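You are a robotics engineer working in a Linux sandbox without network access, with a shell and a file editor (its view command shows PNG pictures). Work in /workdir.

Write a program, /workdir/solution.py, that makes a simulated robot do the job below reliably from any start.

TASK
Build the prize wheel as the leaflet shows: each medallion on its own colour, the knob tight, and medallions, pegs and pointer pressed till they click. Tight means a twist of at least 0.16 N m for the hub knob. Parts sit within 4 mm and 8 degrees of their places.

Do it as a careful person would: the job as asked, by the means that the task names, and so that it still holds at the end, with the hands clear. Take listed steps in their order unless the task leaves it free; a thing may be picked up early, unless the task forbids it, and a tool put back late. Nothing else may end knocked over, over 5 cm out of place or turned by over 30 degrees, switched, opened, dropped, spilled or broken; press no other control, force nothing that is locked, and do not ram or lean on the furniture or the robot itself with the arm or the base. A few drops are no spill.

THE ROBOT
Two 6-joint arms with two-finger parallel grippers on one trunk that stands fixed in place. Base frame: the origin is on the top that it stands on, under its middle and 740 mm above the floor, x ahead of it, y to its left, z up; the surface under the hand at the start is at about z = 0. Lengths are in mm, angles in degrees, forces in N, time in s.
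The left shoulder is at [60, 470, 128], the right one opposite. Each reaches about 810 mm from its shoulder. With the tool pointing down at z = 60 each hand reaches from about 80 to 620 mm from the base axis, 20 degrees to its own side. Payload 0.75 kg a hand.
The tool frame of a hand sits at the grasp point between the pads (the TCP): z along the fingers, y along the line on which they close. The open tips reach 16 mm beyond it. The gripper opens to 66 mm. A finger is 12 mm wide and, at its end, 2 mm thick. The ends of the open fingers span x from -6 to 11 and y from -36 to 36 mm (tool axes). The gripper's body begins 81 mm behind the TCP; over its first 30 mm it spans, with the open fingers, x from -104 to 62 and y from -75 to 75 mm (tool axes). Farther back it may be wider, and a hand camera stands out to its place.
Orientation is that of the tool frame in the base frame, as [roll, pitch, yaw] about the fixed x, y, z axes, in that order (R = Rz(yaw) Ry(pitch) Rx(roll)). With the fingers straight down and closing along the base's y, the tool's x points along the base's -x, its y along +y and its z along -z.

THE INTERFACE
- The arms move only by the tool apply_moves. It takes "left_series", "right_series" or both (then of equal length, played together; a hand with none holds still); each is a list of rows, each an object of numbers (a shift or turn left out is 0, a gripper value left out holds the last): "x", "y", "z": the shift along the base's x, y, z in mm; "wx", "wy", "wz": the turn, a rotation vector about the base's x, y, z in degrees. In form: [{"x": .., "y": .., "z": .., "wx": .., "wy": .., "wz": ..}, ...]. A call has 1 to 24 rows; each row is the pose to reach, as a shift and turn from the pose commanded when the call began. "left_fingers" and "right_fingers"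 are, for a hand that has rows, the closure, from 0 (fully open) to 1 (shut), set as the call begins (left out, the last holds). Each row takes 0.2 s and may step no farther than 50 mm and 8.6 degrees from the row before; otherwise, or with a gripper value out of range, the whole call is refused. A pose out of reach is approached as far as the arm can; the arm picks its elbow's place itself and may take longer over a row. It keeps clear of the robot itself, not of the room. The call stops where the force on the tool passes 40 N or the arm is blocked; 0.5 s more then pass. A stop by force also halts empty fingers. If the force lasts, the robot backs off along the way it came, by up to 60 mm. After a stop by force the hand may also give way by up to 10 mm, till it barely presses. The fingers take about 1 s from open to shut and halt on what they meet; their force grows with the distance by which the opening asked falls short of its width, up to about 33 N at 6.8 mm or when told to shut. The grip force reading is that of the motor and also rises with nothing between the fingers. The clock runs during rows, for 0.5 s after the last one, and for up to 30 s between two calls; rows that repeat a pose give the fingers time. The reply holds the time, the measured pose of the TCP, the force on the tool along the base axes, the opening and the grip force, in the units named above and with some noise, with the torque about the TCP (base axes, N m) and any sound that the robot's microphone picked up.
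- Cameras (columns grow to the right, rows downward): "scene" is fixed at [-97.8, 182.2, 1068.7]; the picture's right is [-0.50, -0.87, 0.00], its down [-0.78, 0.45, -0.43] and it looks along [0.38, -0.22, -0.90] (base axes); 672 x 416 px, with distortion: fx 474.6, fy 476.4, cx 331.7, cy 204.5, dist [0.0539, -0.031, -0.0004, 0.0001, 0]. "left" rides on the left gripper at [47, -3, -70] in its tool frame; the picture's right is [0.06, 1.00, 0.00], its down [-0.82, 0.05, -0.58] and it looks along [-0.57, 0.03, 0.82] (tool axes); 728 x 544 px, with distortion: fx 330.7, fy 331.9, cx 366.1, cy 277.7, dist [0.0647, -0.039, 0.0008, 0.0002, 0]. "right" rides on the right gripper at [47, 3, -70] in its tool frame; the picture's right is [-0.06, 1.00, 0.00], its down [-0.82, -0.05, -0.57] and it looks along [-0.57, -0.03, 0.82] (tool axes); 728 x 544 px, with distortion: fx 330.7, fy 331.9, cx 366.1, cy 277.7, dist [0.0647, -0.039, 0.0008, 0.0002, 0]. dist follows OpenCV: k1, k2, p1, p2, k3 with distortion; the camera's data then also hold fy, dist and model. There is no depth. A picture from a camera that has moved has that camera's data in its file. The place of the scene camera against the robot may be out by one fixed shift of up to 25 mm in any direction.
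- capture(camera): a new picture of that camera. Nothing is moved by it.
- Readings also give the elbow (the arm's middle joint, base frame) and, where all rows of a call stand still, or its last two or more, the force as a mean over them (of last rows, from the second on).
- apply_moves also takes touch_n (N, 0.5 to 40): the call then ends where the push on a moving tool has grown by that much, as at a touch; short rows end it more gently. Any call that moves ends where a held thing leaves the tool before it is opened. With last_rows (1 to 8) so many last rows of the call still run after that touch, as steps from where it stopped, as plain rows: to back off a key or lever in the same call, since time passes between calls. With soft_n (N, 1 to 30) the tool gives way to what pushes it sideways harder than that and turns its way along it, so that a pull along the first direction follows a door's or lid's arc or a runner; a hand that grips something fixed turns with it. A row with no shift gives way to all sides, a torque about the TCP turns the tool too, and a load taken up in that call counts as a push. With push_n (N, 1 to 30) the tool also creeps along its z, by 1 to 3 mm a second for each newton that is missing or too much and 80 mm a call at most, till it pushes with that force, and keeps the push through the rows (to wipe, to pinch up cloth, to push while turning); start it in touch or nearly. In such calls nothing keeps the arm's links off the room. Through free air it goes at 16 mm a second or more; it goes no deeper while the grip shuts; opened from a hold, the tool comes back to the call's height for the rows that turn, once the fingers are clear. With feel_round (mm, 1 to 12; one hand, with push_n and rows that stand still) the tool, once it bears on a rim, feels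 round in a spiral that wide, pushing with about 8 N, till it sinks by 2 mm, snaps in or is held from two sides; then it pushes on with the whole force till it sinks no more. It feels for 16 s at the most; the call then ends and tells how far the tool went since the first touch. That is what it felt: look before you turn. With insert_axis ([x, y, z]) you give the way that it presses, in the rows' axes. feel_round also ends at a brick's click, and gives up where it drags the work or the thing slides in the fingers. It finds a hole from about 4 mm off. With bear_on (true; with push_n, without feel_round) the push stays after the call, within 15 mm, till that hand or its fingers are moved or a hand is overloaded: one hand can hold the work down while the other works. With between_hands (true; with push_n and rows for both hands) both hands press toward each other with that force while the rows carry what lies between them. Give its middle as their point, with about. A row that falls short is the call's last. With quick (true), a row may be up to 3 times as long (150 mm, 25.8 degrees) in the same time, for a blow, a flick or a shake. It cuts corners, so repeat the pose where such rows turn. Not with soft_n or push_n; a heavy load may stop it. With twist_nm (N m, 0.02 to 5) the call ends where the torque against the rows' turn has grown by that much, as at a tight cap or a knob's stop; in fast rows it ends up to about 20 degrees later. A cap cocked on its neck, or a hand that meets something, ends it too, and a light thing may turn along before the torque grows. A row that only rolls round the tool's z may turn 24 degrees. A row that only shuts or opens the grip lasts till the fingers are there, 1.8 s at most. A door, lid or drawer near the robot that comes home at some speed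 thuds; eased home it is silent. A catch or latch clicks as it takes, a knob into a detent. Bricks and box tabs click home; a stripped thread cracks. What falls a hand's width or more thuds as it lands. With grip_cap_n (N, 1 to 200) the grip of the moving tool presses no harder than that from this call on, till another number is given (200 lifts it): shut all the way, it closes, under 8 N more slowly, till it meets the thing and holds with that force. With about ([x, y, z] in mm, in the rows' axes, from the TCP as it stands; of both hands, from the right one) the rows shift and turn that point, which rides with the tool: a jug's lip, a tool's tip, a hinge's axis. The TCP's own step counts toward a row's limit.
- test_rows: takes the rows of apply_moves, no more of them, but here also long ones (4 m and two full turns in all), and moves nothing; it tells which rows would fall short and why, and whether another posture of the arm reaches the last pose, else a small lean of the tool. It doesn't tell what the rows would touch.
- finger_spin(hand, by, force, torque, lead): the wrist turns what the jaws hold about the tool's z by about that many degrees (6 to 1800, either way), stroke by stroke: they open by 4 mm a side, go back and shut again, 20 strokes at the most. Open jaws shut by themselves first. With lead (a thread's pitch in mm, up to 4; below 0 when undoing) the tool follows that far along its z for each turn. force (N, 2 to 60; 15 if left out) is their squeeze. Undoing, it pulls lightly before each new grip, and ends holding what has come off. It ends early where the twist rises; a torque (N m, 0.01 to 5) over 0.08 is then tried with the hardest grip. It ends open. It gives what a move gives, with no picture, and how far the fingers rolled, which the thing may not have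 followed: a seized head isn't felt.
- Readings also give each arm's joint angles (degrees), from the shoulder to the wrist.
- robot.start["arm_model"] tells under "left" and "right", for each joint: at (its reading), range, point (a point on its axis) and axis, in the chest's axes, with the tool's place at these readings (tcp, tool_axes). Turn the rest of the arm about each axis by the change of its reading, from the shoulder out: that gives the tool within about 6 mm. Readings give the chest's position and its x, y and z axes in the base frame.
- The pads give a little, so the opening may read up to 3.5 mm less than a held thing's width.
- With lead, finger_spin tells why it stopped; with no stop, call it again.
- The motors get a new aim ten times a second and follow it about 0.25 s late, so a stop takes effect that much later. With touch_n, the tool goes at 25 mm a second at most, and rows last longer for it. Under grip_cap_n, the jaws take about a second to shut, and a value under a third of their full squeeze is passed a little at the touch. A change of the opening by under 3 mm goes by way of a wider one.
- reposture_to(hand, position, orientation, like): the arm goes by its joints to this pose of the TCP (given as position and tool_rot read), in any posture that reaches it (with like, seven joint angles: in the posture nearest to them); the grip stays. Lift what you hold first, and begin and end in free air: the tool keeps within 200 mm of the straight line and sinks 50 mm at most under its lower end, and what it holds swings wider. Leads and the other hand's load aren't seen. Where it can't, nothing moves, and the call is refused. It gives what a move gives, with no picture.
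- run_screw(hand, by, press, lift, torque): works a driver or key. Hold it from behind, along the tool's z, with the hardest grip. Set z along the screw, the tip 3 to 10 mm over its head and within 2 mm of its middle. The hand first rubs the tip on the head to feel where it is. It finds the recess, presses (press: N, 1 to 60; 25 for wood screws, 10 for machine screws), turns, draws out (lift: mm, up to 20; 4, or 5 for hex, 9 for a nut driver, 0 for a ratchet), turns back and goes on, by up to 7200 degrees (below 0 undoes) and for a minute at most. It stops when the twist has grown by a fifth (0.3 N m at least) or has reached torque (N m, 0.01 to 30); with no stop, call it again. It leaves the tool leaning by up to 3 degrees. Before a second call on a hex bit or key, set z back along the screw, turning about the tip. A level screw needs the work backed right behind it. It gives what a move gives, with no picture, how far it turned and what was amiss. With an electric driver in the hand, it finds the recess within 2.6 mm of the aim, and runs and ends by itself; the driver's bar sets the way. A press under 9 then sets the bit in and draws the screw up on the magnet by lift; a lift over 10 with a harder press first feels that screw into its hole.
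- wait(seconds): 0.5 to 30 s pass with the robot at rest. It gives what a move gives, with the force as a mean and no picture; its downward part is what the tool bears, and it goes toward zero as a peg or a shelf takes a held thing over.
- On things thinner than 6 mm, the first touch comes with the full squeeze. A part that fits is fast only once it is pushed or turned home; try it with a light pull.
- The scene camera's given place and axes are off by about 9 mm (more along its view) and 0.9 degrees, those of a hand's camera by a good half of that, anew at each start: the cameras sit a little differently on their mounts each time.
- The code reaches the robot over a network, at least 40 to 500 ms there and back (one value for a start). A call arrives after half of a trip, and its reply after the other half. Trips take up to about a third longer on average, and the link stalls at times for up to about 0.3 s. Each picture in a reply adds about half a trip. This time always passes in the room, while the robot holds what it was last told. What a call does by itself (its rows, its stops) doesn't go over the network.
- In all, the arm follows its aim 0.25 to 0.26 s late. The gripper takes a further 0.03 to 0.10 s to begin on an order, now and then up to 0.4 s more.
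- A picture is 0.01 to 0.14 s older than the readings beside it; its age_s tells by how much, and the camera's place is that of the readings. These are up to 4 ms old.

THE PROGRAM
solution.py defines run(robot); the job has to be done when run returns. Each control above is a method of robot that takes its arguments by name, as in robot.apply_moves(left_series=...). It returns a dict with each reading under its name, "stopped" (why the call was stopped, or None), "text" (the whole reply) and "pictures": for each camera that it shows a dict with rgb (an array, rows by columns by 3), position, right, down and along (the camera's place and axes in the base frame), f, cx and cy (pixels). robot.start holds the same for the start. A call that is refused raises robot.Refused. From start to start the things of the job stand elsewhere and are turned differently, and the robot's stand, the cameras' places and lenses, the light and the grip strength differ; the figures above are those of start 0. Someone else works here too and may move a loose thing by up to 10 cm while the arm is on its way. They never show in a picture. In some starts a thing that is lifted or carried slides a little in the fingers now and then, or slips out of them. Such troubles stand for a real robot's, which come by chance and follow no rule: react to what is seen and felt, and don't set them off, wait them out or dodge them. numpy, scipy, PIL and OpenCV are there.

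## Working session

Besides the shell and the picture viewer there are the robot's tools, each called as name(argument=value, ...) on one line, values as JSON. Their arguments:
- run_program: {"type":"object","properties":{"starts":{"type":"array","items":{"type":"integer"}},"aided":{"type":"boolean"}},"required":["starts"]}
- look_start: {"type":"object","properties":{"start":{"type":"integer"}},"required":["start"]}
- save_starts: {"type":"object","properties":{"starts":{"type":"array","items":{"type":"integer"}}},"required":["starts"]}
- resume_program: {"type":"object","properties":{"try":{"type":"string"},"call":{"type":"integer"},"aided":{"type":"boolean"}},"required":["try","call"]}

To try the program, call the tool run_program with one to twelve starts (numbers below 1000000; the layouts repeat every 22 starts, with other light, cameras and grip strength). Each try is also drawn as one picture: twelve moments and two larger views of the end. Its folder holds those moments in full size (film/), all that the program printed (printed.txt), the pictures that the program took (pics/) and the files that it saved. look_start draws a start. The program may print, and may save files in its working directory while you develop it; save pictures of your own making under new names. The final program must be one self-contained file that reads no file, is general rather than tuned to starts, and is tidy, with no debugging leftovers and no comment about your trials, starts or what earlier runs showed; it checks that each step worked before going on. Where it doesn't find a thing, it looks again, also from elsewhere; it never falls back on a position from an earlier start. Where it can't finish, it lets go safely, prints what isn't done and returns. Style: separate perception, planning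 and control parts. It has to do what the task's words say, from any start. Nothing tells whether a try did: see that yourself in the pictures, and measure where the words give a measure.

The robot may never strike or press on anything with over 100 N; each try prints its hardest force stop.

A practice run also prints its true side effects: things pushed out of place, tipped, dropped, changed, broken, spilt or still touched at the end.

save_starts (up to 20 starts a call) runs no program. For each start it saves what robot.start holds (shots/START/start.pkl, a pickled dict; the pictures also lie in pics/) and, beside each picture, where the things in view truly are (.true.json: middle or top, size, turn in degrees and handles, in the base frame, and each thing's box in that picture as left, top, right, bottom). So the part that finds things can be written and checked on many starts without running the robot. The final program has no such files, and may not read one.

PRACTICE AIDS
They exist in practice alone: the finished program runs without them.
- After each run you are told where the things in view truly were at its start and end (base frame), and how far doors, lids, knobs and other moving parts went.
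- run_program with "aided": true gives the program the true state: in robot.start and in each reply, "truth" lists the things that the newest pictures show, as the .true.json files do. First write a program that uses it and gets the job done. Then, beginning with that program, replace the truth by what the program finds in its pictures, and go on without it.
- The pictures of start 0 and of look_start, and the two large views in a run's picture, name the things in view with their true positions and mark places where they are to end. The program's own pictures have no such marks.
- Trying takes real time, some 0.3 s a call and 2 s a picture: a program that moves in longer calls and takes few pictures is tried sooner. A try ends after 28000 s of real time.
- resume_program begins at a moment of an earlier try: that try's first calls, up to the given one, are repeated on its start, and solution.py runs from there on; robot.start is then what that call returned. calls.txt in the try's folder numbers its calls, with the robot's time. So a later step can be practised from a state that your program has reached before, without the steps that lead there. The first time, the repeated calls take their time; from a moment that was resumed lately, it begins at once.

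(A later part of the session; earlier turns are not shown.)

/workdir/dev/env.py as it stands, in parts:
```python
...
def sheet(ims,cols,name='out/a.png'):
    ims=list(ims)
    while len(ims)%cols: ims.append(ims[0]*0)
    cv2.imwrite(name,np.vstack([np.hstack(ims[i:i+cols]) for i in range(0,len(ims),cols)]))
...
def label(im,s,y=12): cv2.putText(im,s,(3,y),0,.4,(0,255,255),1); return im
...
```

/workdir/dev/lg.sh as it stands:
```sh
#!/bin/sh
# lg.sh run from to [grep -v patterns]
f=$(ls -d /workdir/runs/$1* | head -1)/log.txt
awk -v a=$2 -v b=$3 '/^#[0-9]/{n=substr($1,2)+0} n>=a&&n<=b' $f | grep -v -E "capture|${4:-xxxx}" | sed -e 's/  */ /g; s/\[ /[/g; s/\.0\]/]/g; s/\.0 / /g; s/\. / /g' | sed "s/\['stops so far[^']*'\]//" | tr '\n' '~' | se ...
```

```bash
cd /workdir; cat src/f_bench.py
```

```text
# =============================================================================================
# Perception, fourth part: what is known about the bench and about the part in the hand.
# =============================================================================================

class Setback(Exception):
    """A step did not go as planned."""
    weight = 1


class Obstruction(Setback):
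    """An arm ran into something."""
    weight = 3


class Absence(Setback):
    """A search from many sides has not found what is needed."""
    weight = 4


class Space:
    """The table and the obstacles on it, given as pairs of a frame and its blocks."""

    def __init__(self, groups):
        rows = [(inverse(frame @ block.frame @ pose(UP * block.height / 2))[:3],
                 (block.half_x, block.half_y, block.height / 2), block.corner)
                for frame, blocks in groups for block in blocks]
        self.frames, self.halves, self.corners = map(np.float32, zip(*rows))

    def distance(self, points, stretch=1):
        """From each point to the nearest obstacle, negative inside, with heights stretched."""
        beyond = np.abs(self.frames[..., :3] @ np.float32(points).T + self.frames[..., 3:])
        x, y, z = (beyond - self.halves[..., None]).transpose(1, 0, 2)
        corner = self.corners[:, None]
        aside = self.joined(x + corner, y + corner) - corner
        return np.minimum(self.joined(aside, z * stretch).min(0), points[:, 2] * stretch)

    @staticmethod
    def joined(a, b):
        return np.where(np.minimum(a, b) > 0, np.sqrt(a * a + b * b), np.maximum(a, b))

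    def clearance(self, tool, body, stretch=1):
        """The least distance to a body on the tool, given as rows of point and radius."""
        return np.min(self.distance(carry(tool, body[:, :3]), stretch) - body[:, 3])


@dataclass(eq=False)
class Seat:
    """The place of a part on its holder, the base or the wheel."""
    kind: Kind
    holder: Thing
    place: np.ndarray
    entry: float  # how far above its place the part begins to fit closely
    guides: list  # shapes on the holder, with their places, that show where the seat is
    lead: float = 0.0  # how far a thinner tip stands out above the entry
    lean: float = 20.0  # the hand's best lean
    clicks: bool = False
    filled: bool = False

    @property
    def frame(self):
        return self.holder.frame @ self.place

    def expected(self):
        turn = 3 if isinstance(self.holder.shape, Wheel) else 1
        return Estimate(self.holder.frame, variances(3, 3, 1.5, .5, .5, turn)).at(self.place)

    def sighted(self, view, estimate):
        """An estimate of the seat with what a picture adds; its share is 0 if that is nothing.

        A piece of the base's outline can mislead, so a surprise there needs a guide's support."""
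        holder = replace(estimate, share=0).loosened(view.pose, WOBBLE).at(inverse(self.place))
        fit = recognise(view, self.holder.shape, holder.frame, holder.covariance)
        if fit:
            found, supported = self.guided(view, holder.updated(fit))
            surprise = length(gap(found.frame, estimate.frame)[:3])
            if supported or surprise < 3 or isinstance(self.holder.shape, Wheel):
                return found
        return self.guided(view, holder)[0]

    def guided(self, view, holder):
        """The seat's estimate from its holder's and from the guides, and whether any was seen."""
        supported = False
        for shape, place in self.guides:
            guide = holder.at(place).loosened(holder.frame @ place, .7, .7, .3, .1, .1, .1)
            if in_sight(view, shape, guide.frame) > 60:
                guide = guide.refined(view, shape, 10)
                trace("guide", shape, view, guide, holder.at(place))  # DEV
                if guide.share > .35:
                    holder, supported = guide.at(inverse(place)), True
        return holder.at(self.place), supported


class Bench:
    """The large things, the loose parts, and the seats in the leaflet's steps."""

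    def __init__(self, things, shoulders):
        self.base, self.tray, self.wheel, self.wheel_tray, self.leaflet = self.large = things
        self.shoulders, self.candidates, self.refuted = shoulders, [self.wheel], []
        self.fixtures = [drum((0, 0, 0), 48, 130), drum((0, 0, 0), 35, 600)]
        for foot in shoulders * [1, 1, 0]:
            self.fixtures += [drum(foot, 108, 22), drum(foot, 72, 160)]
        wall, lamp = self.leaflet.frame[0, 3] + 175, shoulders[0, 1] + 140  # behind and left of the table
        self.fixtures += [Block(pose([wall + 200, 0, 0]), 200, 900, 900),
                          Block(pose([0, lamp + 200, 0]), 900, 200, 900)]
        self.unseen = [Block(np.eye(4), 900, 900, SPACER.height)]  # till the parts are found
        axle, sockets = (AXLE, AXLE_AT), [pose(top - 8 * UP) for top in WHEEL.sockets]
        self.steps = [
            [Seat(BEARING, self.base, AXLE_AT, 42, [axle], lead=10)],
            [Seat(WHEEL, self.base, shifted(AXLE_AT, 12 * UP), 30, [(BEARING, AXLE_AT), axle],
                  lead=10, lean=0)],
            [Seat(KNOB, self.wheel, pose(33 * UP), 7, [], lean=0)],
            [Seat(kind, self.wheel, pose(top - 7 * UP), 7, [], clicks=True)
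             for kind, top in zip(MEDALLIONS, WHEEL.rings)],
            [Seat(PEG, self.wheel, place, 8, [(SOCKET, place)], clicks=True) for place in sockets],
            [Seat(SPACER, self.base, POST_AT, 68, [(POST, POST_AT)], lead=1)],
            [Seat(POINTER, self.base, POST_AT @ level(58 * UP, 180), 10, [(SPACER, POST_AT)],
                  lead=1, lean=10, clicks=True)]]
        self.seats = sum(self.steps, [])

    @property
    def mounted(self):
        return self.steps[1][0].filled

    @property
    def due(self):
        """The empty seats of the first step that has any."""
        return next(filter(None, ([seat for seat in step if not seat.filled] for step in self.steps)), [])

    @property
    def handles(self):
        """The fitted medallions, by which the wheel can be turned."""
        return [seat for seat in self.seats if seat.filled and seat.kind in MEDALLIONS]

    @property
    def fitted(self):
        return [Thing(seat.kind, seat.frame) for seat in self.seats if seat.filled]

    @property
    def parts(self):
        """Of each kind, the likeliest candidates: as many as are still to be fitted."""
        wanted = [seat.kind for seat in self.seats if not seat.filled]
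        ranked = sorted(self.candidates, key=lambda part: -part.score)
        return [part for kind in dict.fromkeys(wanted)
                for part in [part for part in ranked if part.shape is kind][:wanted.count(kind)]]

    @property
    def scatter(self):
        """The area about the parts tray and the base, in which the parts are looked for first."""
        return Area(self.tray.frame[:3, 3] + [-10, 80, 0], 290, 390)

    @property
    def table(self):
        """The area before the leaflet that the hands can search."""
        return Area(self.leaflet.frame[:3, 3] * [1, 0, 0] - [240, 0, 0], 340, 570)

    def space(self, without=()):
        things = [thing for thing in dict.fromkeys(self.large + self.parts) if thing not in without]
        return Space([(np.eye(4), self.fixtures + self.unseen)]
                     + [(thing.frame, thing.shape.blocks) for thing in things]
                     + [(seat.frame, seat.kind.blocks) for seat in self.seats
                        if seat.filled and seat.kind is not WHEEL])

    def floor(self, points):
        """The points moved up or down to the surface on which a part would rest there."""
        heights = np.zeros(len(points))
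        for plate in (self.tray, self.wheel_tray, self.base):
            local = np.abs(carry(inverse(plate.frame), points))
            heights[np.all(local[:, :2] < plate.shape.size[:2], 1)] = plate.shape.floor
        if self.mounted:
            hub = self.wheel.frame[:3, 3]
            heights[length((points - hub)[:, :2]) < WHEEL.RADIUS] = hub[2] + 8
        return np.c_[points[:, :2], heights]

    def is_open(self, spot):
        """Tells if a spot lies in the open, not under the leaflet or the robot."""
        return self.space().distance(spot[None] + 100 * UP)[0] > 0

    def floor_map(self, area):
        cells = area.cells(4)
        return self.floor(cells.reshape(-1, 3)).reshape(cells.shape)

    def move(self, thing, frame):
        """Notes where a large thing lies; the base and the wheel on it move together."""
        frame = level([*frame[:2, 3], thing.frame[2, 3]], heading(frame[:, 0]))
        if self.mounted and thing is self.base:
            self.wheel.frame = frame @ inverse(thing.frame) @ self.wheel.frame
        if self.mounted and thing is self.wheel:
            self.base.frame = shifted(self.base.frame, gap(frame, thing.frame)[:3])
        thing.frame = frame

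    def review(self, view, held=None):
        """Follows the large things in the scene camera's picture. Returns those that were moved."""
        moved = []
        for thing in self.large:
            near, far = (recognise(view, thing.shape, thing.frame, variances(way, way, 1, .1, .1, turn))
                         for way, turn in ((2, 1), (50, 90 if thing is self.wheel else 15)))
            fit = far if far and (not near or far.matched > 1.2 * near.matched) else near
            if fit and thing is not held:
                change = gap(fit.frame, thing.frame)
                if length(change[:2]) + abs(change[5]) > 7:
                    moved.append(thing)
                    self.move(thing, fit.frame)
        return moved

    def relocate(self, views, thing):
        """Follows the base or the wheel in a hand's pictures. The loose wheel may lie tilted."""
        loose = thing is self.wheel and not self.mounted
        doubt = variances(40, 40, (12, 8, 8) if loose else (1, .5, .5), 60 if thing is self.wheel else 15)
        fits = filter(None, (recognise(view, thing.shape, thing.frame, doubt) for view in views))
        fit = max(fits, key=lambda fit: fit.matched, default=None)
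        if fit and loose:
            thing.frame = fit.frame
        elif fit:
            self.move(thing, fit.frame)

    def fill(self, seat, part):
        seat.filled = True
        self.candidates.remove(part)
        self.reshape_wheel()

    def empty(self, seat):
        seat.filled = False
        self.candidates.append(Thing(seat.kind, seat.frame))
        self.reshape_wheel()

    def reshape_wheel(self):
        fitted = [(carry(seat.place, UP * seat.kind.height), seat.kind.radius + 1)
                  for seat in self.seats if seat.filled and seat.holder is self.wheel]
        self.wheel.shape = Wheel(fitted) if fitted else WHEEL

    def take_stock(self, views, area):
        """Puts what the pictures show in an area in place of the candidates there."""
        wanted, self.unseen = {seat.kind for seat in self.seats if not seat.filled}, []
        space = self.space([part for part in self.candidates if part is not self.wheel])
        found = detect(views, [kind for kind in KINDS if kind in wanted], self.floor_map(area), space)
        found = [part for part in found if not self.is_fitting(part)]
        for part, other in itertools.product(found, self.refuted):
            if part.shape is other.shape and length(offset(part.frame, other.frame)[:5]) < 20:
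                part.score *= .75
        for part in self.candidates:
            shown = sum(visible(view, part.middle[None], space)[0] for view in views)
            if part is self.wheel or shown < 2 or not area.holds(part.middle):
                found.append(part)
        self.candidates = distinct(found, self.fitted)

    def adopt(self, views, kind, spot):
        """Adds a part that close pictures of a spot show for sure. Tells if there is one."""
        spots = [np.r_[spot[:2], floor] for floor in np.unique(self.floor(spot + spokes(8) * 10)[:, 2])]
        for merit, frame in sorted(scrutinise(views, kind, spots) if views else (), key=lambda way: -way[0]):
            part, faceless = Thing(kind, frame), kind in MEDALLIONS and frame[2, 2] < -.85
            if merit < .64:
                break
            if self.is_new(part) and merit + (.43 if faceless else locate(views, kind, frame, 0)[0]) > 1.18:
                part.frame = settled(kind, frame, self.floor(part.middle[None])[0, 2])
                trace("adopt", part, merit)  # DEV
                self.candidates = distinct([part, *self.candidates], [])
                return True
        return False

    def is_fitting(self, part):
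        """Tells if what looks like a part is sunk in the wheel, and so just a ring or socket of it."""
        body = part.shape.blocks[0]
        core = carry(part.frame @ body.frame, [UP * body.height / 2])
        room = Space([(self.wheel.frame, WHEEL.blocks)]).distance(core)[0]
        return room < min(body.half_x, body.height / 2) - 4

    def is_new(self, part):
        known = self.fitted + [other for other in self.parts if other.score > .55]
        return not self.is_fitting(part) and all(length(part.middle - other.middle) > other.shape.radius + 4
                                                 for other in known)


@dataclass
class Area:
    """A rectangle of the table."""
    middle: np.ndarray
    half_x: float
    half_y: float

    def cells(self, pitch):
        xs, ys = (np.arange(-half, half + 1, pitch) for half in (self.half_x, self.half_y))
        return (grid(xs, ys) + [*self.middle[:2], 0]).reshape(len(xs), len(ys), 3)

    def holds(self, point):
        """Tells if a point lies well inside."""
        return np.all(np.abs(point - self.middle)[:2] + 50 < (self.half_x, self.half_y))


def examined(view, part):
    """A close look at a part that should rest as it was seen before: its estimate, or None."""
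    def fitted(start):
        score, frame = max((locate([view], kind, turned(start, UP * turn, part.middle), 10)
                            for turn in turns), key=lambda option: option[0])
        if start[2, 2] < -.7 and kind in MEDALLIONS:  # upside down, its colour hardly shows
            score, frame = .4, start
        guess = Estimate(frame, np.eye(6) / 100).loosened(
            pose(carry(frame, UP * kind.height / 2)), 1.5, 1.5, 1.2, tilt, tilt, 7)
        return score, guess.refined(view, kind, 10)

    kind, lying = part.shape, abs(part.frame[2, 2]) < .9
    if kind is WHEEL:
        expected = Estimate(part.frame, variances(4, 4, 2, .7, .7, 4))
        fit = recognise(view, WHEEL, expected.frame, expected.covariance)
        return fit and expected.updated(fit)
    turns, tilt = range(-20, 21, 10) if lying or kind is POINTER else [0], 7 if lying else 1
    score, estimate = fitted(part.frame)
    if kind is PEG and lying:  # from afar, its ends are easily confused
        rival_score, rival = fitted(turned(part.frame, UP * 180, carry(part.frame, UP * kind.pinch)))
        if rival_score / 3 + rival.share > score / 3 + estimate.share + .06:
            score, estimate = rival_score, rival
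    trace("examined", part, view, score, estimate)  # DEV
    return estimate if score > .35 and score + estimate.share > .85 else None


class Hold:
    """How a part sits in the fingers: its pose in the tool frame."""

    SEATED = (.8, .3, .8, .7, 3, 2)
    SLIPPED = (3.5, .3, 3.5, 1, 10, 5)

    def __init__(self, part, grasp, frame):
        self.part, self.grasp, self.arm = part, grasp, grasp.arm
        axis, pinched = frame[:3, 2], carry(frame, UP * part.shape.pinch)
        clamped = turned(frame, swing(axis, axis * [1, 0, 1]), pinched)
        self.taken = self.guess = self.frame = shifted(clamped, pinched * [0, -1, 0])

    @property
    def firm(self):
        return self.arm.holds(self.part.shape)

    @property
    def key(self):
        """The key of the grasp, changed if the part has swivelled far between the fingers."""
        side, pitch, spin = self.grasp.key
        actual = heading(self.frame[[2, 0], 2] * -1)
        return side, round(actual, -1) if abs(wrap(actual - pitch)) > 16 else pitch, spin

    @property
    def load(self):
        corners = carry(self.frame, self.part.shape.corners[::3])
        return np.c_[corners, np.zeros(len(corners))]

    def suits(self, grasp):
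        return abs(wrap(self.key[1] - grasp.key[1])) <= 15

    def bringing(self, tool, target):
        """The pose near `tool` in which the hand has the part at a target."""
        return brought(tool, tool @ self.frame, target, self.part.shape)

    def sight(self, view):
        """Measures the part in a picture, then hides it there.

        The stouter it is and the farther it seems to have swivelled, the plainer that has to show."""
        def fitted(frame, doubt, count, swivel=0):
            guess = Estimate(turned(tool @ frame, tool[:3, 1] * swivel, self.arm.tip), np.eye(6) / 100)
            return guess.loosened(tool @ pose(GRIP), doubt).refined(view, kind, count)

        def merit(estimate):
            return estimate.share - length(gap(estimate.frame, tool @ self.taken)[3:]) * kind.radius / 4000

        tool, kind = self.arm.tool, self.part.shape
        seated, rivals = fitted(self.guess, self.SEATED, 4), [fitted(self.guess, self.SLIPPED, 16)]
        if merit(seated) < .65 and kind is not WHEEL:
            rivals += [fitted(self.taken, self.SLIPPED, 8, swivel) for swivel in range(-60, 61, 20)]
        slipped = max(rivals, key=merit)
        trace("hold", self, view, seated, slipped)  # DEV
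        self.frame = inverse(tool) @ seated.frame
        if merit(slipped) > merit(seated) + .075:
            self.guess = self.frame = inverse(tool) @ slipped.frame
        for corners, _ in kind.solids:
            view.hide_solid(carry(tool @ self.frame, corners))
```

```bash
cd /workdir; cat src/h_control.py; sed -n 1,258p src/c_shapes.py | grep -n -A22 -E "^(TRAY|PEG|def tray|PARTS_TRAY)" | head -120
```

```text
# =============================================================================================
# Control, first part: moving one arm.
# =============================================================================================

class Arm:
    """One arm, moved in true (calibrated) coordinates, with its sag and friction allowed for."""

    STIFFNESS = 2900  # of the shoulder, in N mm for each degree
    SHOULDER, SPIN = np.eye(6)[[1, 5]]

    def __init__(self, robot, side):
        self.robot, self.side = robot, side
        self.linkage = Linkage(robot.start["arm_model"][side], robot.start["chest position"])
        self.rest = REST + np.sign(self.linkage.shoulder[1]) * np.array([18, 0, 0, 0, 0, 18])
        self.clicks = self.shakes = 0
        self.take(robot.start)
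        camera = View(robot.start["pictures"][side]).pose
        self.rig = HandRig(self.linkage, inverse(self.linkage.tool(self.readings)) @ camera)
        self.command = self.balance

    def take(self, reply):
        axes = Rotation.from_euler("xyz", reply[self.side + "_tool_rot"], degrees=True).as_matrix()
        angles = np.array(reply[self.side + "_joint angles"])[Linkage.MOVING] * self.linkage.signs
        self.readings = self.linkage.sharpen(angles, pose(reply[self.side + "_position"], axes))
        self.opening, self.torque = reply[self.side + "_opening"], reply[self.side + "_torque"][2]
        for line in reply["text"].splitlines():
            if line.startswith("heard"):  # a part snaps home, and pops as it comes loose again
                self.clicks += line.count("snap") - line.count("pop")

    @property
    def joints(self):
        return self.readings + self.rig.error(self.readings)

    @property
    def balance(self):
        """The command under which the arm would stay as it is and push on nothing."""
        return self.rig.order(self.joints)

    @property
    def tool(self):
        return self.linkage.tool(self.joints)

    @property
    def tip(self):
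        return carry(self.tool, GRIP)

    @property
    def parked(self):
        return np.abs(self.joints - self.rest).max() < 10

    @property
    def reach(self):
        return length((self.tip - self.linkage.shoulder)[:2])

    def holds(self, kind):
        return -4.5 < self.opening - 2 * kind.radius < .6

    def friction(self, joints):
        """The degrees by which each joint trails; the shoulder's grow with its load."""
        reach = length((self.linkage.tool(joints)[:3, 3] - self.linkage.shoulder)[:2])
        return np.array([.22, max(reach, 280) / 680, .48, .19, .15, .4])

    def posture(self, tool):
        joints = self.linkage.solve(tool)
        if joints is None:
            raise Setback(f"the {self.side} arm does not reach")
        return joints

    def play(self, orders, opening=None, **options):
        """One call of the robot, through commanded joint angles. Returns why it stopped, if so."""
        origin, rows = self.linkage.tool(self.command), [np.zeros(6)]
        for order in orders:
            row = gap(self.linkage.tool(order), origin)
            if length(row[3:] - rows[-1][3:]) > 180:
                row[3:] -= 360 * unit(row[3:])
            rows.append(row)
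        options[self.side + "_series"] = [dict(zip(("x", "y", "z", "wx", "wy", "wz"), row.tolist()))
                                          for row in rows[1:]]
        if opening is not None:
            options[self.side + "_fingers"] = float(np.clip(1 - opening / WIDE_OPEN, 0, 1))
        reply = self.robot.apply_moves(**options)
        self.take(reply)
        orders, stopped = [self.command, *orders], reply["stopped"]
        self.command = self.balance if stopped else orders[-1]
        if stopped and not ("twist_nm" in options and "torque" in stopped):
            raise (Setback if "left the tool" in stopped else Obstruction)(stopped)
        short = re.search(r"row (\d+): [^)]*short by ([\d.]+) mm", reply["text"])
        if short and not stopped:  # a row that falls short ends the call: go on from there
            last, missing = int(short[1]), float(short[2])
            share = missing / max(length((rows[last] - rows[last - 1])[:3]), missing, 1)
            self.command = orders[last] + share * (orders[last - 1] - orders[last])
            if orders[last + 1:]:
                return self.play(orders[last + 1:], opening, **options)
        return stopped

    def follow(self, path, **options):
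        """Runs through true joint angles, each led by its friction. Tells if it got to the end."""
        orders, lead, last, self.shakes = [self.command], np.zeros(6), self.joints, 0
        for joints in path:
            lead, last = np.clip(lead + (joints - last) / .04, -1, 1), joints
            order = self.rig.order(joints) + self.friction(joints) * lead
            orders += joint_line(self.linkage, orders[-1], order, 48, 8.2)
        for first in range(1, len(orders), 24):
            if self.play(orders[first:first + 24], **options):
                return False
            lag = gap(self.linkage.tool(self.command), self.linkage.tool(self.balance))
            if length(lag[:3]) > 35:
                self.command = self.balance
                raise Obstruction(f"the {self.side} arm was held up")
        trace("follow", self, last)  # DEV
        return True

    def shake(self, order):
        """Commands joint angles with a fading tremor, which frees the joints from their friction."""
        tremor = np.outer([-2.2, 2, -1.8, 1.55, -1.3, 1.1, 0], self.friction(order) * [1, 1, -1, 1, -1, 1])
        self.play(joint_line(self.linkage, self.command, order, 12, 3) + list(order + tremor))

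    def settle(self, goal, tolerance=np.inf, point=GRIP):
        """Brings a point of the tool to rest within a tolerance of where it is in a nearby pose."""
        joints, mended, heights = self.posture(goal), np.zeros(6), []
        for attempt in range(8):
            self.shake(self.rig.order(joints))
            error = carry(self.tool, point) - carry(goal, point)
            miss, heights = length(error * [1, 1, .3]), [*heights[-2:], error[2]]
            trace("settle", error)  # DEV
            propped = len(heights) > 2 and min(heights) > 3 and np.ptp(heights) < 1
            if propped or attempt > 2 and miss > 3.5:
                self.command = self.command - mended
                raise Setback(f"the {self.side} hand does not get to its place")
            self.shakes += 1
            mending = (self.joints - joints) / min(self.shakes + .6, 5)
            self.command, mended = self.command + mending, mended + mending
            if miss < tolerance * (1 + attempt / 6):
                break

    def travel(self, goal, space, load=np.zeros((0, 4)), **options):
        body = np.vstack([hand_body(round(options.get("opening", self.opening))), load])
        self.follow(route(self.linkage, self.joints, goal, space, body), **options)

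    def glide(self, goal, stride=15.0, **options):
        """Moves the tool straight to a pose."""
        self.follow([self.posture(tool) for tool in line(self.tool, goal, stride)], **options)

    def rise(self, height, **options):
        """Moves the tool straight up, as far as the arm reaches."""
        path = map(self.linkage.solve, line(self.tool, lifted(self.linkage, self.tool, height), 12))
        self.follow([joints for joints in path if joints is not None], **options)

    def over(self, goal, height):
        """The pose, so high over a goal, from which `sink` leads to it."""
        reach = length((carry(goal, GRIP) - self.linkage.shoulder)[:2])
        return self.linkage.tool(self.posture(goal) - self.SHOULDER * np.degrees(height / reach))

    def sink(self, depth, force, free=0.0):
        """Moves the hand down (or up) till it has gone so far, pushes so hard, or something clicks.

        Only the shoulder moves, so friction holds the other joints true. The first `free` mm are
        known to be clear. Returns the way that is left."""
        reach, friction = self.reach, self.friction(self.joints)[1]
        way, aim, clicks = np.sign(depth), self.tip[2] - depth, self.clicks
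        for _ in range(16):
            left = way * (self.tip[2] - aim)
            push = way * (self.command - self.balance)[1] - friction
            spare = .2 + force * reach / self.STIFFNESS - max(push, 0)
            trace("sink", left, push * self.STIFFNESS / reach)  # DEV
            if left < .8 or spare < .1 or self.clicks > clicks:
                break
            stride = min(np.degrees(left / reach), np.degrees(free / reach) + min(spare, .6))
            turn, free = way * (max(-push, 0) + max(stride, .15)) * self.SHOULDER, 0
            self.play([self.command + turn * share for share in (.33, .66, 1, 1)])
        return left

    def grip(self):
        self.play([self.command], opening=0)
        self.play([self.command] * 2)

    def relax(self):
        """Ceases to push."""
        self.play(joint_line(self.linkage, self.command, self.balance, 12, 3))

    def release(self, opening):
        self.relax()
        self.play([self.command] * 4, opening=opening)

    def spin(self, angle):
        """Turns the hand clockwise about its own axis."""
        turns = np.linspace(0, angle, int(abs(angle) / 20) + 2)[1:, None]
        self.play(list(self.command + turns * self.SPIN))

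    def look(self):
        view = View(self.robot.capture(camera=self.side)["pictures"][self.side])
        view.rig, view.joints = self.rig, self.readings
        view.pose = self.rig.camera(self.readings)
        trace("look", self, view)  # DEV
        return view

    def mask(self, view):
        for outline in Fingers(self.opening).sides:
            view.hide(carry(self.tool, outline), 3)
        return view
239:PEG = Kind("peg", 19, [(lathe((5.95, 8.7), (5.95, 26.7), (4.8, 30)), "brass"),
240-                      (lathe((1.6, 0), (2.7, 1.2), (2.7, 8.7)), "brass")], [(4.8, 30, 30)])
241-SPACER = Kind("spacer", 42, [(lathe((8.4, 0), (8.9, 1), (8.9, 57), (8.4, 58)), "black")],
242-              [(4.4, 58, 90)])
243-POINTER = Kind("pointer", 12, [(lathe((10, 0), (10, 16.7), (5, 19)), "brass"),
244-                              (flat([(9, 4.9), (26.3, 4.9)], 4.2), "red"),
245-                              (flat([(26.3, 11.9), (50.2, 0)], 4.2), "red")], [(10, 16.7, 0)])
246-KINDS = [BEARING, KNOB, *MEDALLIONS, PEG, SPACER, POINTER]
247-
248-AXLE = Kind("axle", 0, [(lathe((6, 0), (6, 41), (4, 43)), "grey"),
249-                        (lathe((4, 43), (4, 51), (3, 52)), "grey")])
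250-POST = Kind("post", 0, [(lathe((4, 0), (4, 67), (2.5, 69)), "grey")], [(3, 69, 90)])
251-SOCKET = Kind("socket", 0, [(lathe((7, 0), (7, 8)), "brass")], [(7, 8, 45), (3.7, 8, 90)])
252-WHEEL, LEAFLET = Wheel(), Leaflet()
253-BASE = Plate(125, 105, 16, 22, 21.5, "brown",
254-             [drum(AXLE_AT[:3, 3], 6, 52), drum(POST_AT[:3, 3], 4, 69)])
255-WHEEL_TRAY = Plate(109, 109, 8.5, 4, 12, "grey", bare=12)
256:PARTS_TRAY = Plate(144, 114, 8.5, 4, 12, "grey",
257-                   [drum([x, -82, 0], 8, 12) for x in range(-115, 116, 46)]
258-                   + [drum([x, y, 0], 3, 9) for x, y in ((-110, 82), (16, 82), (94, 82), (87, 1))])
```

```bash
cd /workdir; cat dev/pv.py; cat dev/lc.sh; head -5 runs/058_start2205/calls.txt; grep -n -E "capture" runs/058_start2205/calls.txt | awk '$1+0>880' | cut -c1-80 | tr '\n' ';' | head -c 6000
```

```text
exec(open('dev/env.py').read())
# pv.py cols scale run:n ...
ims=[]
for sp in sys.argv[3:]:
    d,n=sp.split(':'); v=rec(d).view(int(n)); s=float(sys.argv[2])
    im=cv2.resize(v.rgb[::-1,::-1,::-1],(int(728*s),int(544*s)),interpolation=cv2.INTER_AREA); ims.append(label(np.uint8(255*(im/255.)**.8),sp))
sheet(ims,int(sys.argv[1]))
#!/bin/sh
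# compact log: lc.sh run from to [exclude]
/workdir/dev/lg.sh $1 $2 $3 "PART|${4:-xxxx}" | sed -E -e 's/ t [0-9.]+ / /; s/ q \[[^]]*\]//; s/ tq [-0-9.]+//; s/^#[0-9]+ [lr] [0-9]+ .* settle /s/; s/ op [0-9.]+ +(sink|miss)/ \1/; s/sink left/L/; s/push/P/; s/\{.fingers.: /F/; s/^(#[0-9]+ [lr] [0-9]+) .*miss.*/\1 go/' | tr '\n' '~' | sed -E 's/~s\[/ s[/g; s/~ (guide|LINE|sight)/ \1/g' | tr '~' '\n' | cut -c1-330
1 4.4 s apply_moves
2 7.6 s apply_moves
3 7.9 s capture
4 11.9 s apply_moves
5 14.4 s apply_moves
881:881 1941.3 s capture;884:884 1960.7 s capture;887:887 1965.8 s capture;890:890 1972.6 s capture;893:893 1978.6 s capture;896:896 1991.9 s capture;899:899 1996.3 s capture;902:902 2000.6 s capture;905:905 2005.8 s capture;908:908 2010.1 s capture;911:911 2015.0 s capture;914:914 2019.2 s capture;917:917 2024.2 s capture;919:919 2037.4 s capture;923:923 2046.9 s capture;926:926 2052.0 s capture;928:928 2054.9 s capture;940:940 2080.0 s capture;941:941 2081.6 s capture;944:944 2088.5 s capture;947:947 2095.3 s capture;950:950 2103.3 s capture;953:953 2109.4 s capture;956:956 2121.2 s capture;959:959 2125.8 s capture;962:962 2130.2 s capture;965:965 2136.3 s capture;968:968 2141.1 s capture;971:971 2145.5 s capture;974:974 2150.0 s capture;977:977 2154.4 s capture;979:979 2170.7 s capture;983:983 2181.0 s capture;988:988 2198.0 s capture;991:991 2206.1 s capture;995:995 2216.0 s capture;998:998 2222.5 s capture;1002:1002 2229.6 s capture;1003:1003 2231.1 s capture;1006:1006 2238.6 s capture;1009:1009 2244.1 s capture;1012:1012 2249.3 s capture;1015:1015 2257.2 s capture;1018:1018 2279.5 s capture;1022:1022 2289.8 s capture;1025:1025 2294.9 s capture;1035:1035 2317.2 s capture;1036:1036 2318.8 s capture;1039:1039 2326.0 s capture;1042:1042 2330.6 s capture;1045:1045 2337.1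 s capture;1048:1048 2343.2 s capture;1050:1050 2365.2 s capture;1054:1054 2375.8 s capture;1058:1058 2383.3 s capture;1060:1060 2386.2 s capture;1063:1063 2391.5 s capture;1073:1073 2413.8 s capture;1074:1074 2415.1 s capture;1077:1077 2421.9 s capture;1080:1080 2427.6 s capture;1083:1083 2435.0 s capture;1086:1086 2441.3 s capture;1088:1088 2461.7 s capture;1092:1092 2471.5 s capture;1097:1097 2481.6 s capture;1099:1099 2484.7 s capture;1110:1110 2508.4 s capture;1111:1111 2510.1 s capture;1114:1114 2515.8 s capture;1117:1117 2521.1 s capture;1120:1120 2526.2 s capture;1123:1123 2532.4 s capture;1125:1125 2551.2 s capture;1129:1129 2561.5 s capture;1133:1133 2569.1 s capture;1136:1136 2574.4 s capture;1146:1146 2596.6 s capture;1147:1147 2598.1 s capture;1150:1150 2605.5 s capture;1153:1153 2610.5 s capture;1156:1156 2617.6 s capture;1159:1159 2622.5 s capture;1161:1161 2638.2 s capture;1165:1165 2648.1 s capture;1168:1168 2653.5 s capture;1178:1178 2675.5 s capture;1179:1179 2677.0 s capture;1182:1182 2683.3 s capture;1185:1185 2688.4 s capture;1188:1188 2694.1 s capture;1191:1191 2702.5 s capture;1193:1193 2720.4 s capture;1197:1197 2730.1 s capture;1202:1202 2739.7 s capture;1213:1213 2763.4 s capture;1214:1214 2764.9 s capture;1217:1217 2770.5 s capture;1220:1220 2776.6 s capture;1223:1223 2781.4 s capture;1226:1226 2789.7 s capture;
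```

```bash
cd /workdir; ls runs/058_start2205/pics | grep png | sort -n | tail -125 | tr '\n' ' '; cat dev/env.py | head -60
```

```text
854_right.png 857_right.png 860_right.png 863_right.png 866_right.png 869_right.png 872_right.png 875_right.png 877_scene.png 880_right.png 884_right.png 898_scene.png 899_scene.png 902_right.png 905_right.png 908_right.png 911_right.png 914_right.png 917_right.png 920_right.png 923_right.png 926_right.png 929_right.png 932_right.png 935_right.png 939_right.png 942_right.png 945_right.png 948_right.png 951_right.png 954_right.png 957_right.png 960_right.png 963_right.png 966_right.png 969_right.png 972_right.png 974_scene.png 978_right.png 981_right.png 983_right.png 995_scene.png 996_scene.png 999_right.png 1002_right.png 1005_right.png 1008_right.png 1011_right.png 1014_right.png 1017_right.png 1020_right.png 1023_right.png 1026_right.png 1029_right.png 1032_right.png 1034_scene.png 1038_right.png 1043_scene.png 1046_right.png 1050_scene.png 1053_right.png 1057_scene.png 1058_scene.png 1061_right.png 1064_right.png 1067_right.png 1070_right.png 1073_scene.png 1077_right.png 1080_right.png 1090_scene.png 1091_scene.png 1094_right.png 1097_right.png 1100_right.png 1103_right.png 1105_scene.png 1109_right.png 1113_right.png 1115_right.png 1118_right.png 1128_scene.png 1129_scene.png 1132_right.png 1135_right.png 1138_right.png 1141_right.png 1143_scene.png 1147_right.png 1152_right.png 1154_right.png 1165_scene.png 1166_scene.png 1169_right.png 1172_right.png 1175_right.png 1178_right.png 1180_scene.png 1184_right.png 1188_right.png 1191_right.png 1201_scene.png 1202_scene.png 1205_right.png 1208_right.png 1211_right.png 1214_right.png 1216_scene.png 1220_right.png 1223_right.png 1233_scene.png 1234_scene.png 1237_right.png 1240_right.png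 1243_right.png 1246_right.png 1248_scene.png 1252_right.png 1257_right.png 1268_scene.png 1269_scene.png 1272_right.png 1275_right.png 1278_right.png 1281_right.png import os
os.environ['OMP_NUM_THREADS']=os.environ['OPENBLAS_NUM_THREADS']='1'
import glob,pickle,time,json,sys
for _f in sorted(glob.glob('/workdir/src/*.py')): exec(compile(open(_f).read(),_f,'exec'))
np.set_printoptions(suppress=True,precision=2,linewidth=200)
def dots(im,px,sc,col=(0,255,255),rad=1):
    for u in px:
        if abs(u).max()<2000: cv2.circle(im,tuple(np.round(((u+.5)*sc-.5)*8).astype(int).tolist()),int(8*rad),col,-1,cv2.LINE_AA,3)
    return im
def draw(v,Ps,sc=1,im=None,col=(0,255,255),rad=1):
    if im is None: im=cv2.resize(v.rgb[:,:,::-1],None,fx=sc,fy=sc,interpolation=cv2.INTER_CUBIC if sc>1 else cv2.INTER_AREA)
    return dots(im,v.project(Ps),sc,col,rad)
def sheet(ims,cols,name='out/a.png'):
    ims=list(ims)
    while len(ims)%cols: ims.append(ims[0]*0)
    cv2.imwrite(name,np.vstack([np.hstack(ims[i:i+cols]) for i in range(0,len(ims),cols)]))
def trace(*a): pass
class Rec:
    def __init__(s,d):
        s.d=d; s.D=D=pickle.load(open(d+'/log.pkl','rb')); st=D['start']; s.marks=D['marks']; s.rigs={}
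        for k,(g,v) in D['rigs'].items(): s.rigs[k]=HandRig(Linkage(st['arm_model'][k],st['chest position']),g); s.rigs[k].values[:len(v)]=v
        s.meta=D['views']; F=sorted([f for f in glob.glob(d+'/pics/*.png')],key=lambda f:int(os.path.basename(f).split('_')[0]))
        for m,f in zip(s.meta,F[-len(s.meta):] if len(F)>=len(s.meta) else F[3:]): m['file']=f
    def view(s,m,final=True):
        if not isinstance(m,dict): m=[x for x in s.meta if x['n']==m][0]
        pic=dict(m['pic'],rgb=cv2.imread(m['file'])[:,:,::-1].copy()); v=View(pic if m['side'] else balanced(pic)); v.m=m; raw=v.pose; v.pose=m['pose']; v.n=m['n']
        if m['side']:
            v.rig=s.rigs[m['side']]; v.joints=m["joints"] if int(s.d[5:8])>32 else v.rig.linkage.sharpen(m["joints"],raw@inverse(v.rig.given))
            if final: v.pose=v.rig.camera(v.joints)
            for o in Fingers(m['opening']).sides: v.hide(carry(v.pose@inverse(v.rig.mount),o),3)
        return v
    def truth(s):
        T=[]
        for m in s.meta:
            for t in m['truth'] or []:
                if not any(t['name']==u['name'] and length(np.subtract(t['centre'],u['centre']))<4 for u in T): T.append(t)
        return T
def kind_of(t):
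    n=t['name']
    for k in KINDS:
        if n.endswith(k.name): return k
def frame_of(t,flip=False):
    k=kind_of(t); c=np.array(t['centre'],float)
    if k is POINTER: return level(c+polar(20,t['yaw'])-UP*9.5,t['yaw']+180)
    A=np.eye(3)
    if t['tilt']>45: A=rot([0,0,t['yaw']+90+180*flip])@rot([0,t['tilt'],0])
    return pose(c,A)@pose(-UP*k.height/2)
def crop(v,c,half,sc,*sets):
    u=v.project(np.array([c]))[0].round().astype(int); M=np.float32([[sc,0,(half-u[0]+.5)*sc-.5],[0,sc,(half-u[1]+.5)*sc-.5]])
    im=cv2.warpAffine(v.rgb[:,:,::-1],M,(int(2*half*sc),)*2,flags=cv2.INTER_CUBIC); im=np.uint8(255*(im/255.)**.75)
    for P,col in zip(sets,((255,255,0),(255,0,255),(0,255,0))): dots(im,v.project(P)-u+half,sc,col,.8)
    return im[::-1,::-1].copy()
def label(im,s,y=12): cv2.putText(im,s,(3,y),0,.4,(0,255,255),1); return im
_R={}
def rec(n):
    if n not in _R: _R[n]=Rec(glob.glob('runs/%s*'%n)[0] if '_' not in n else 'runs/'+n)
    return _R[n]
SURV='005_start5 005_start21 006_start1 006_start2 006_start6 006_start9 006_start10 006_start12 006_start17 006_start19'.split()
```

```bash
cd /workdir; cat > dev/pf.py <<'E'
exec(open('dev/env.py').read())
# pf.py cols scale run n... : raw picture files, centre crop
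ims=[]; s=float(sys.argv[2])
for n in sys.argv[4:]:
    f=glob.glob('runs/%s/pics/%03d_*.png'%(sys.argv[3],int(n)))[0]; im=cv2.imread(f)[::-1,::-1][150:470,200:520]
    im=cv2.resize(im,None,fx=s,fy=s,interpolation=cv2.INTER_CUBIC); ims.append(label(np.uint8(255*(im/255.)**.75),n))
sheet(ims,int(sys.argv[1]))
E
python dev/pf.py 5 1 058_start2205 880 884 978 981 983 1038 1046 1053 1077 1080 1109 1115 1118 1147 1154 1184 1191 1220 1223 1257
```

```text
(no output)
```

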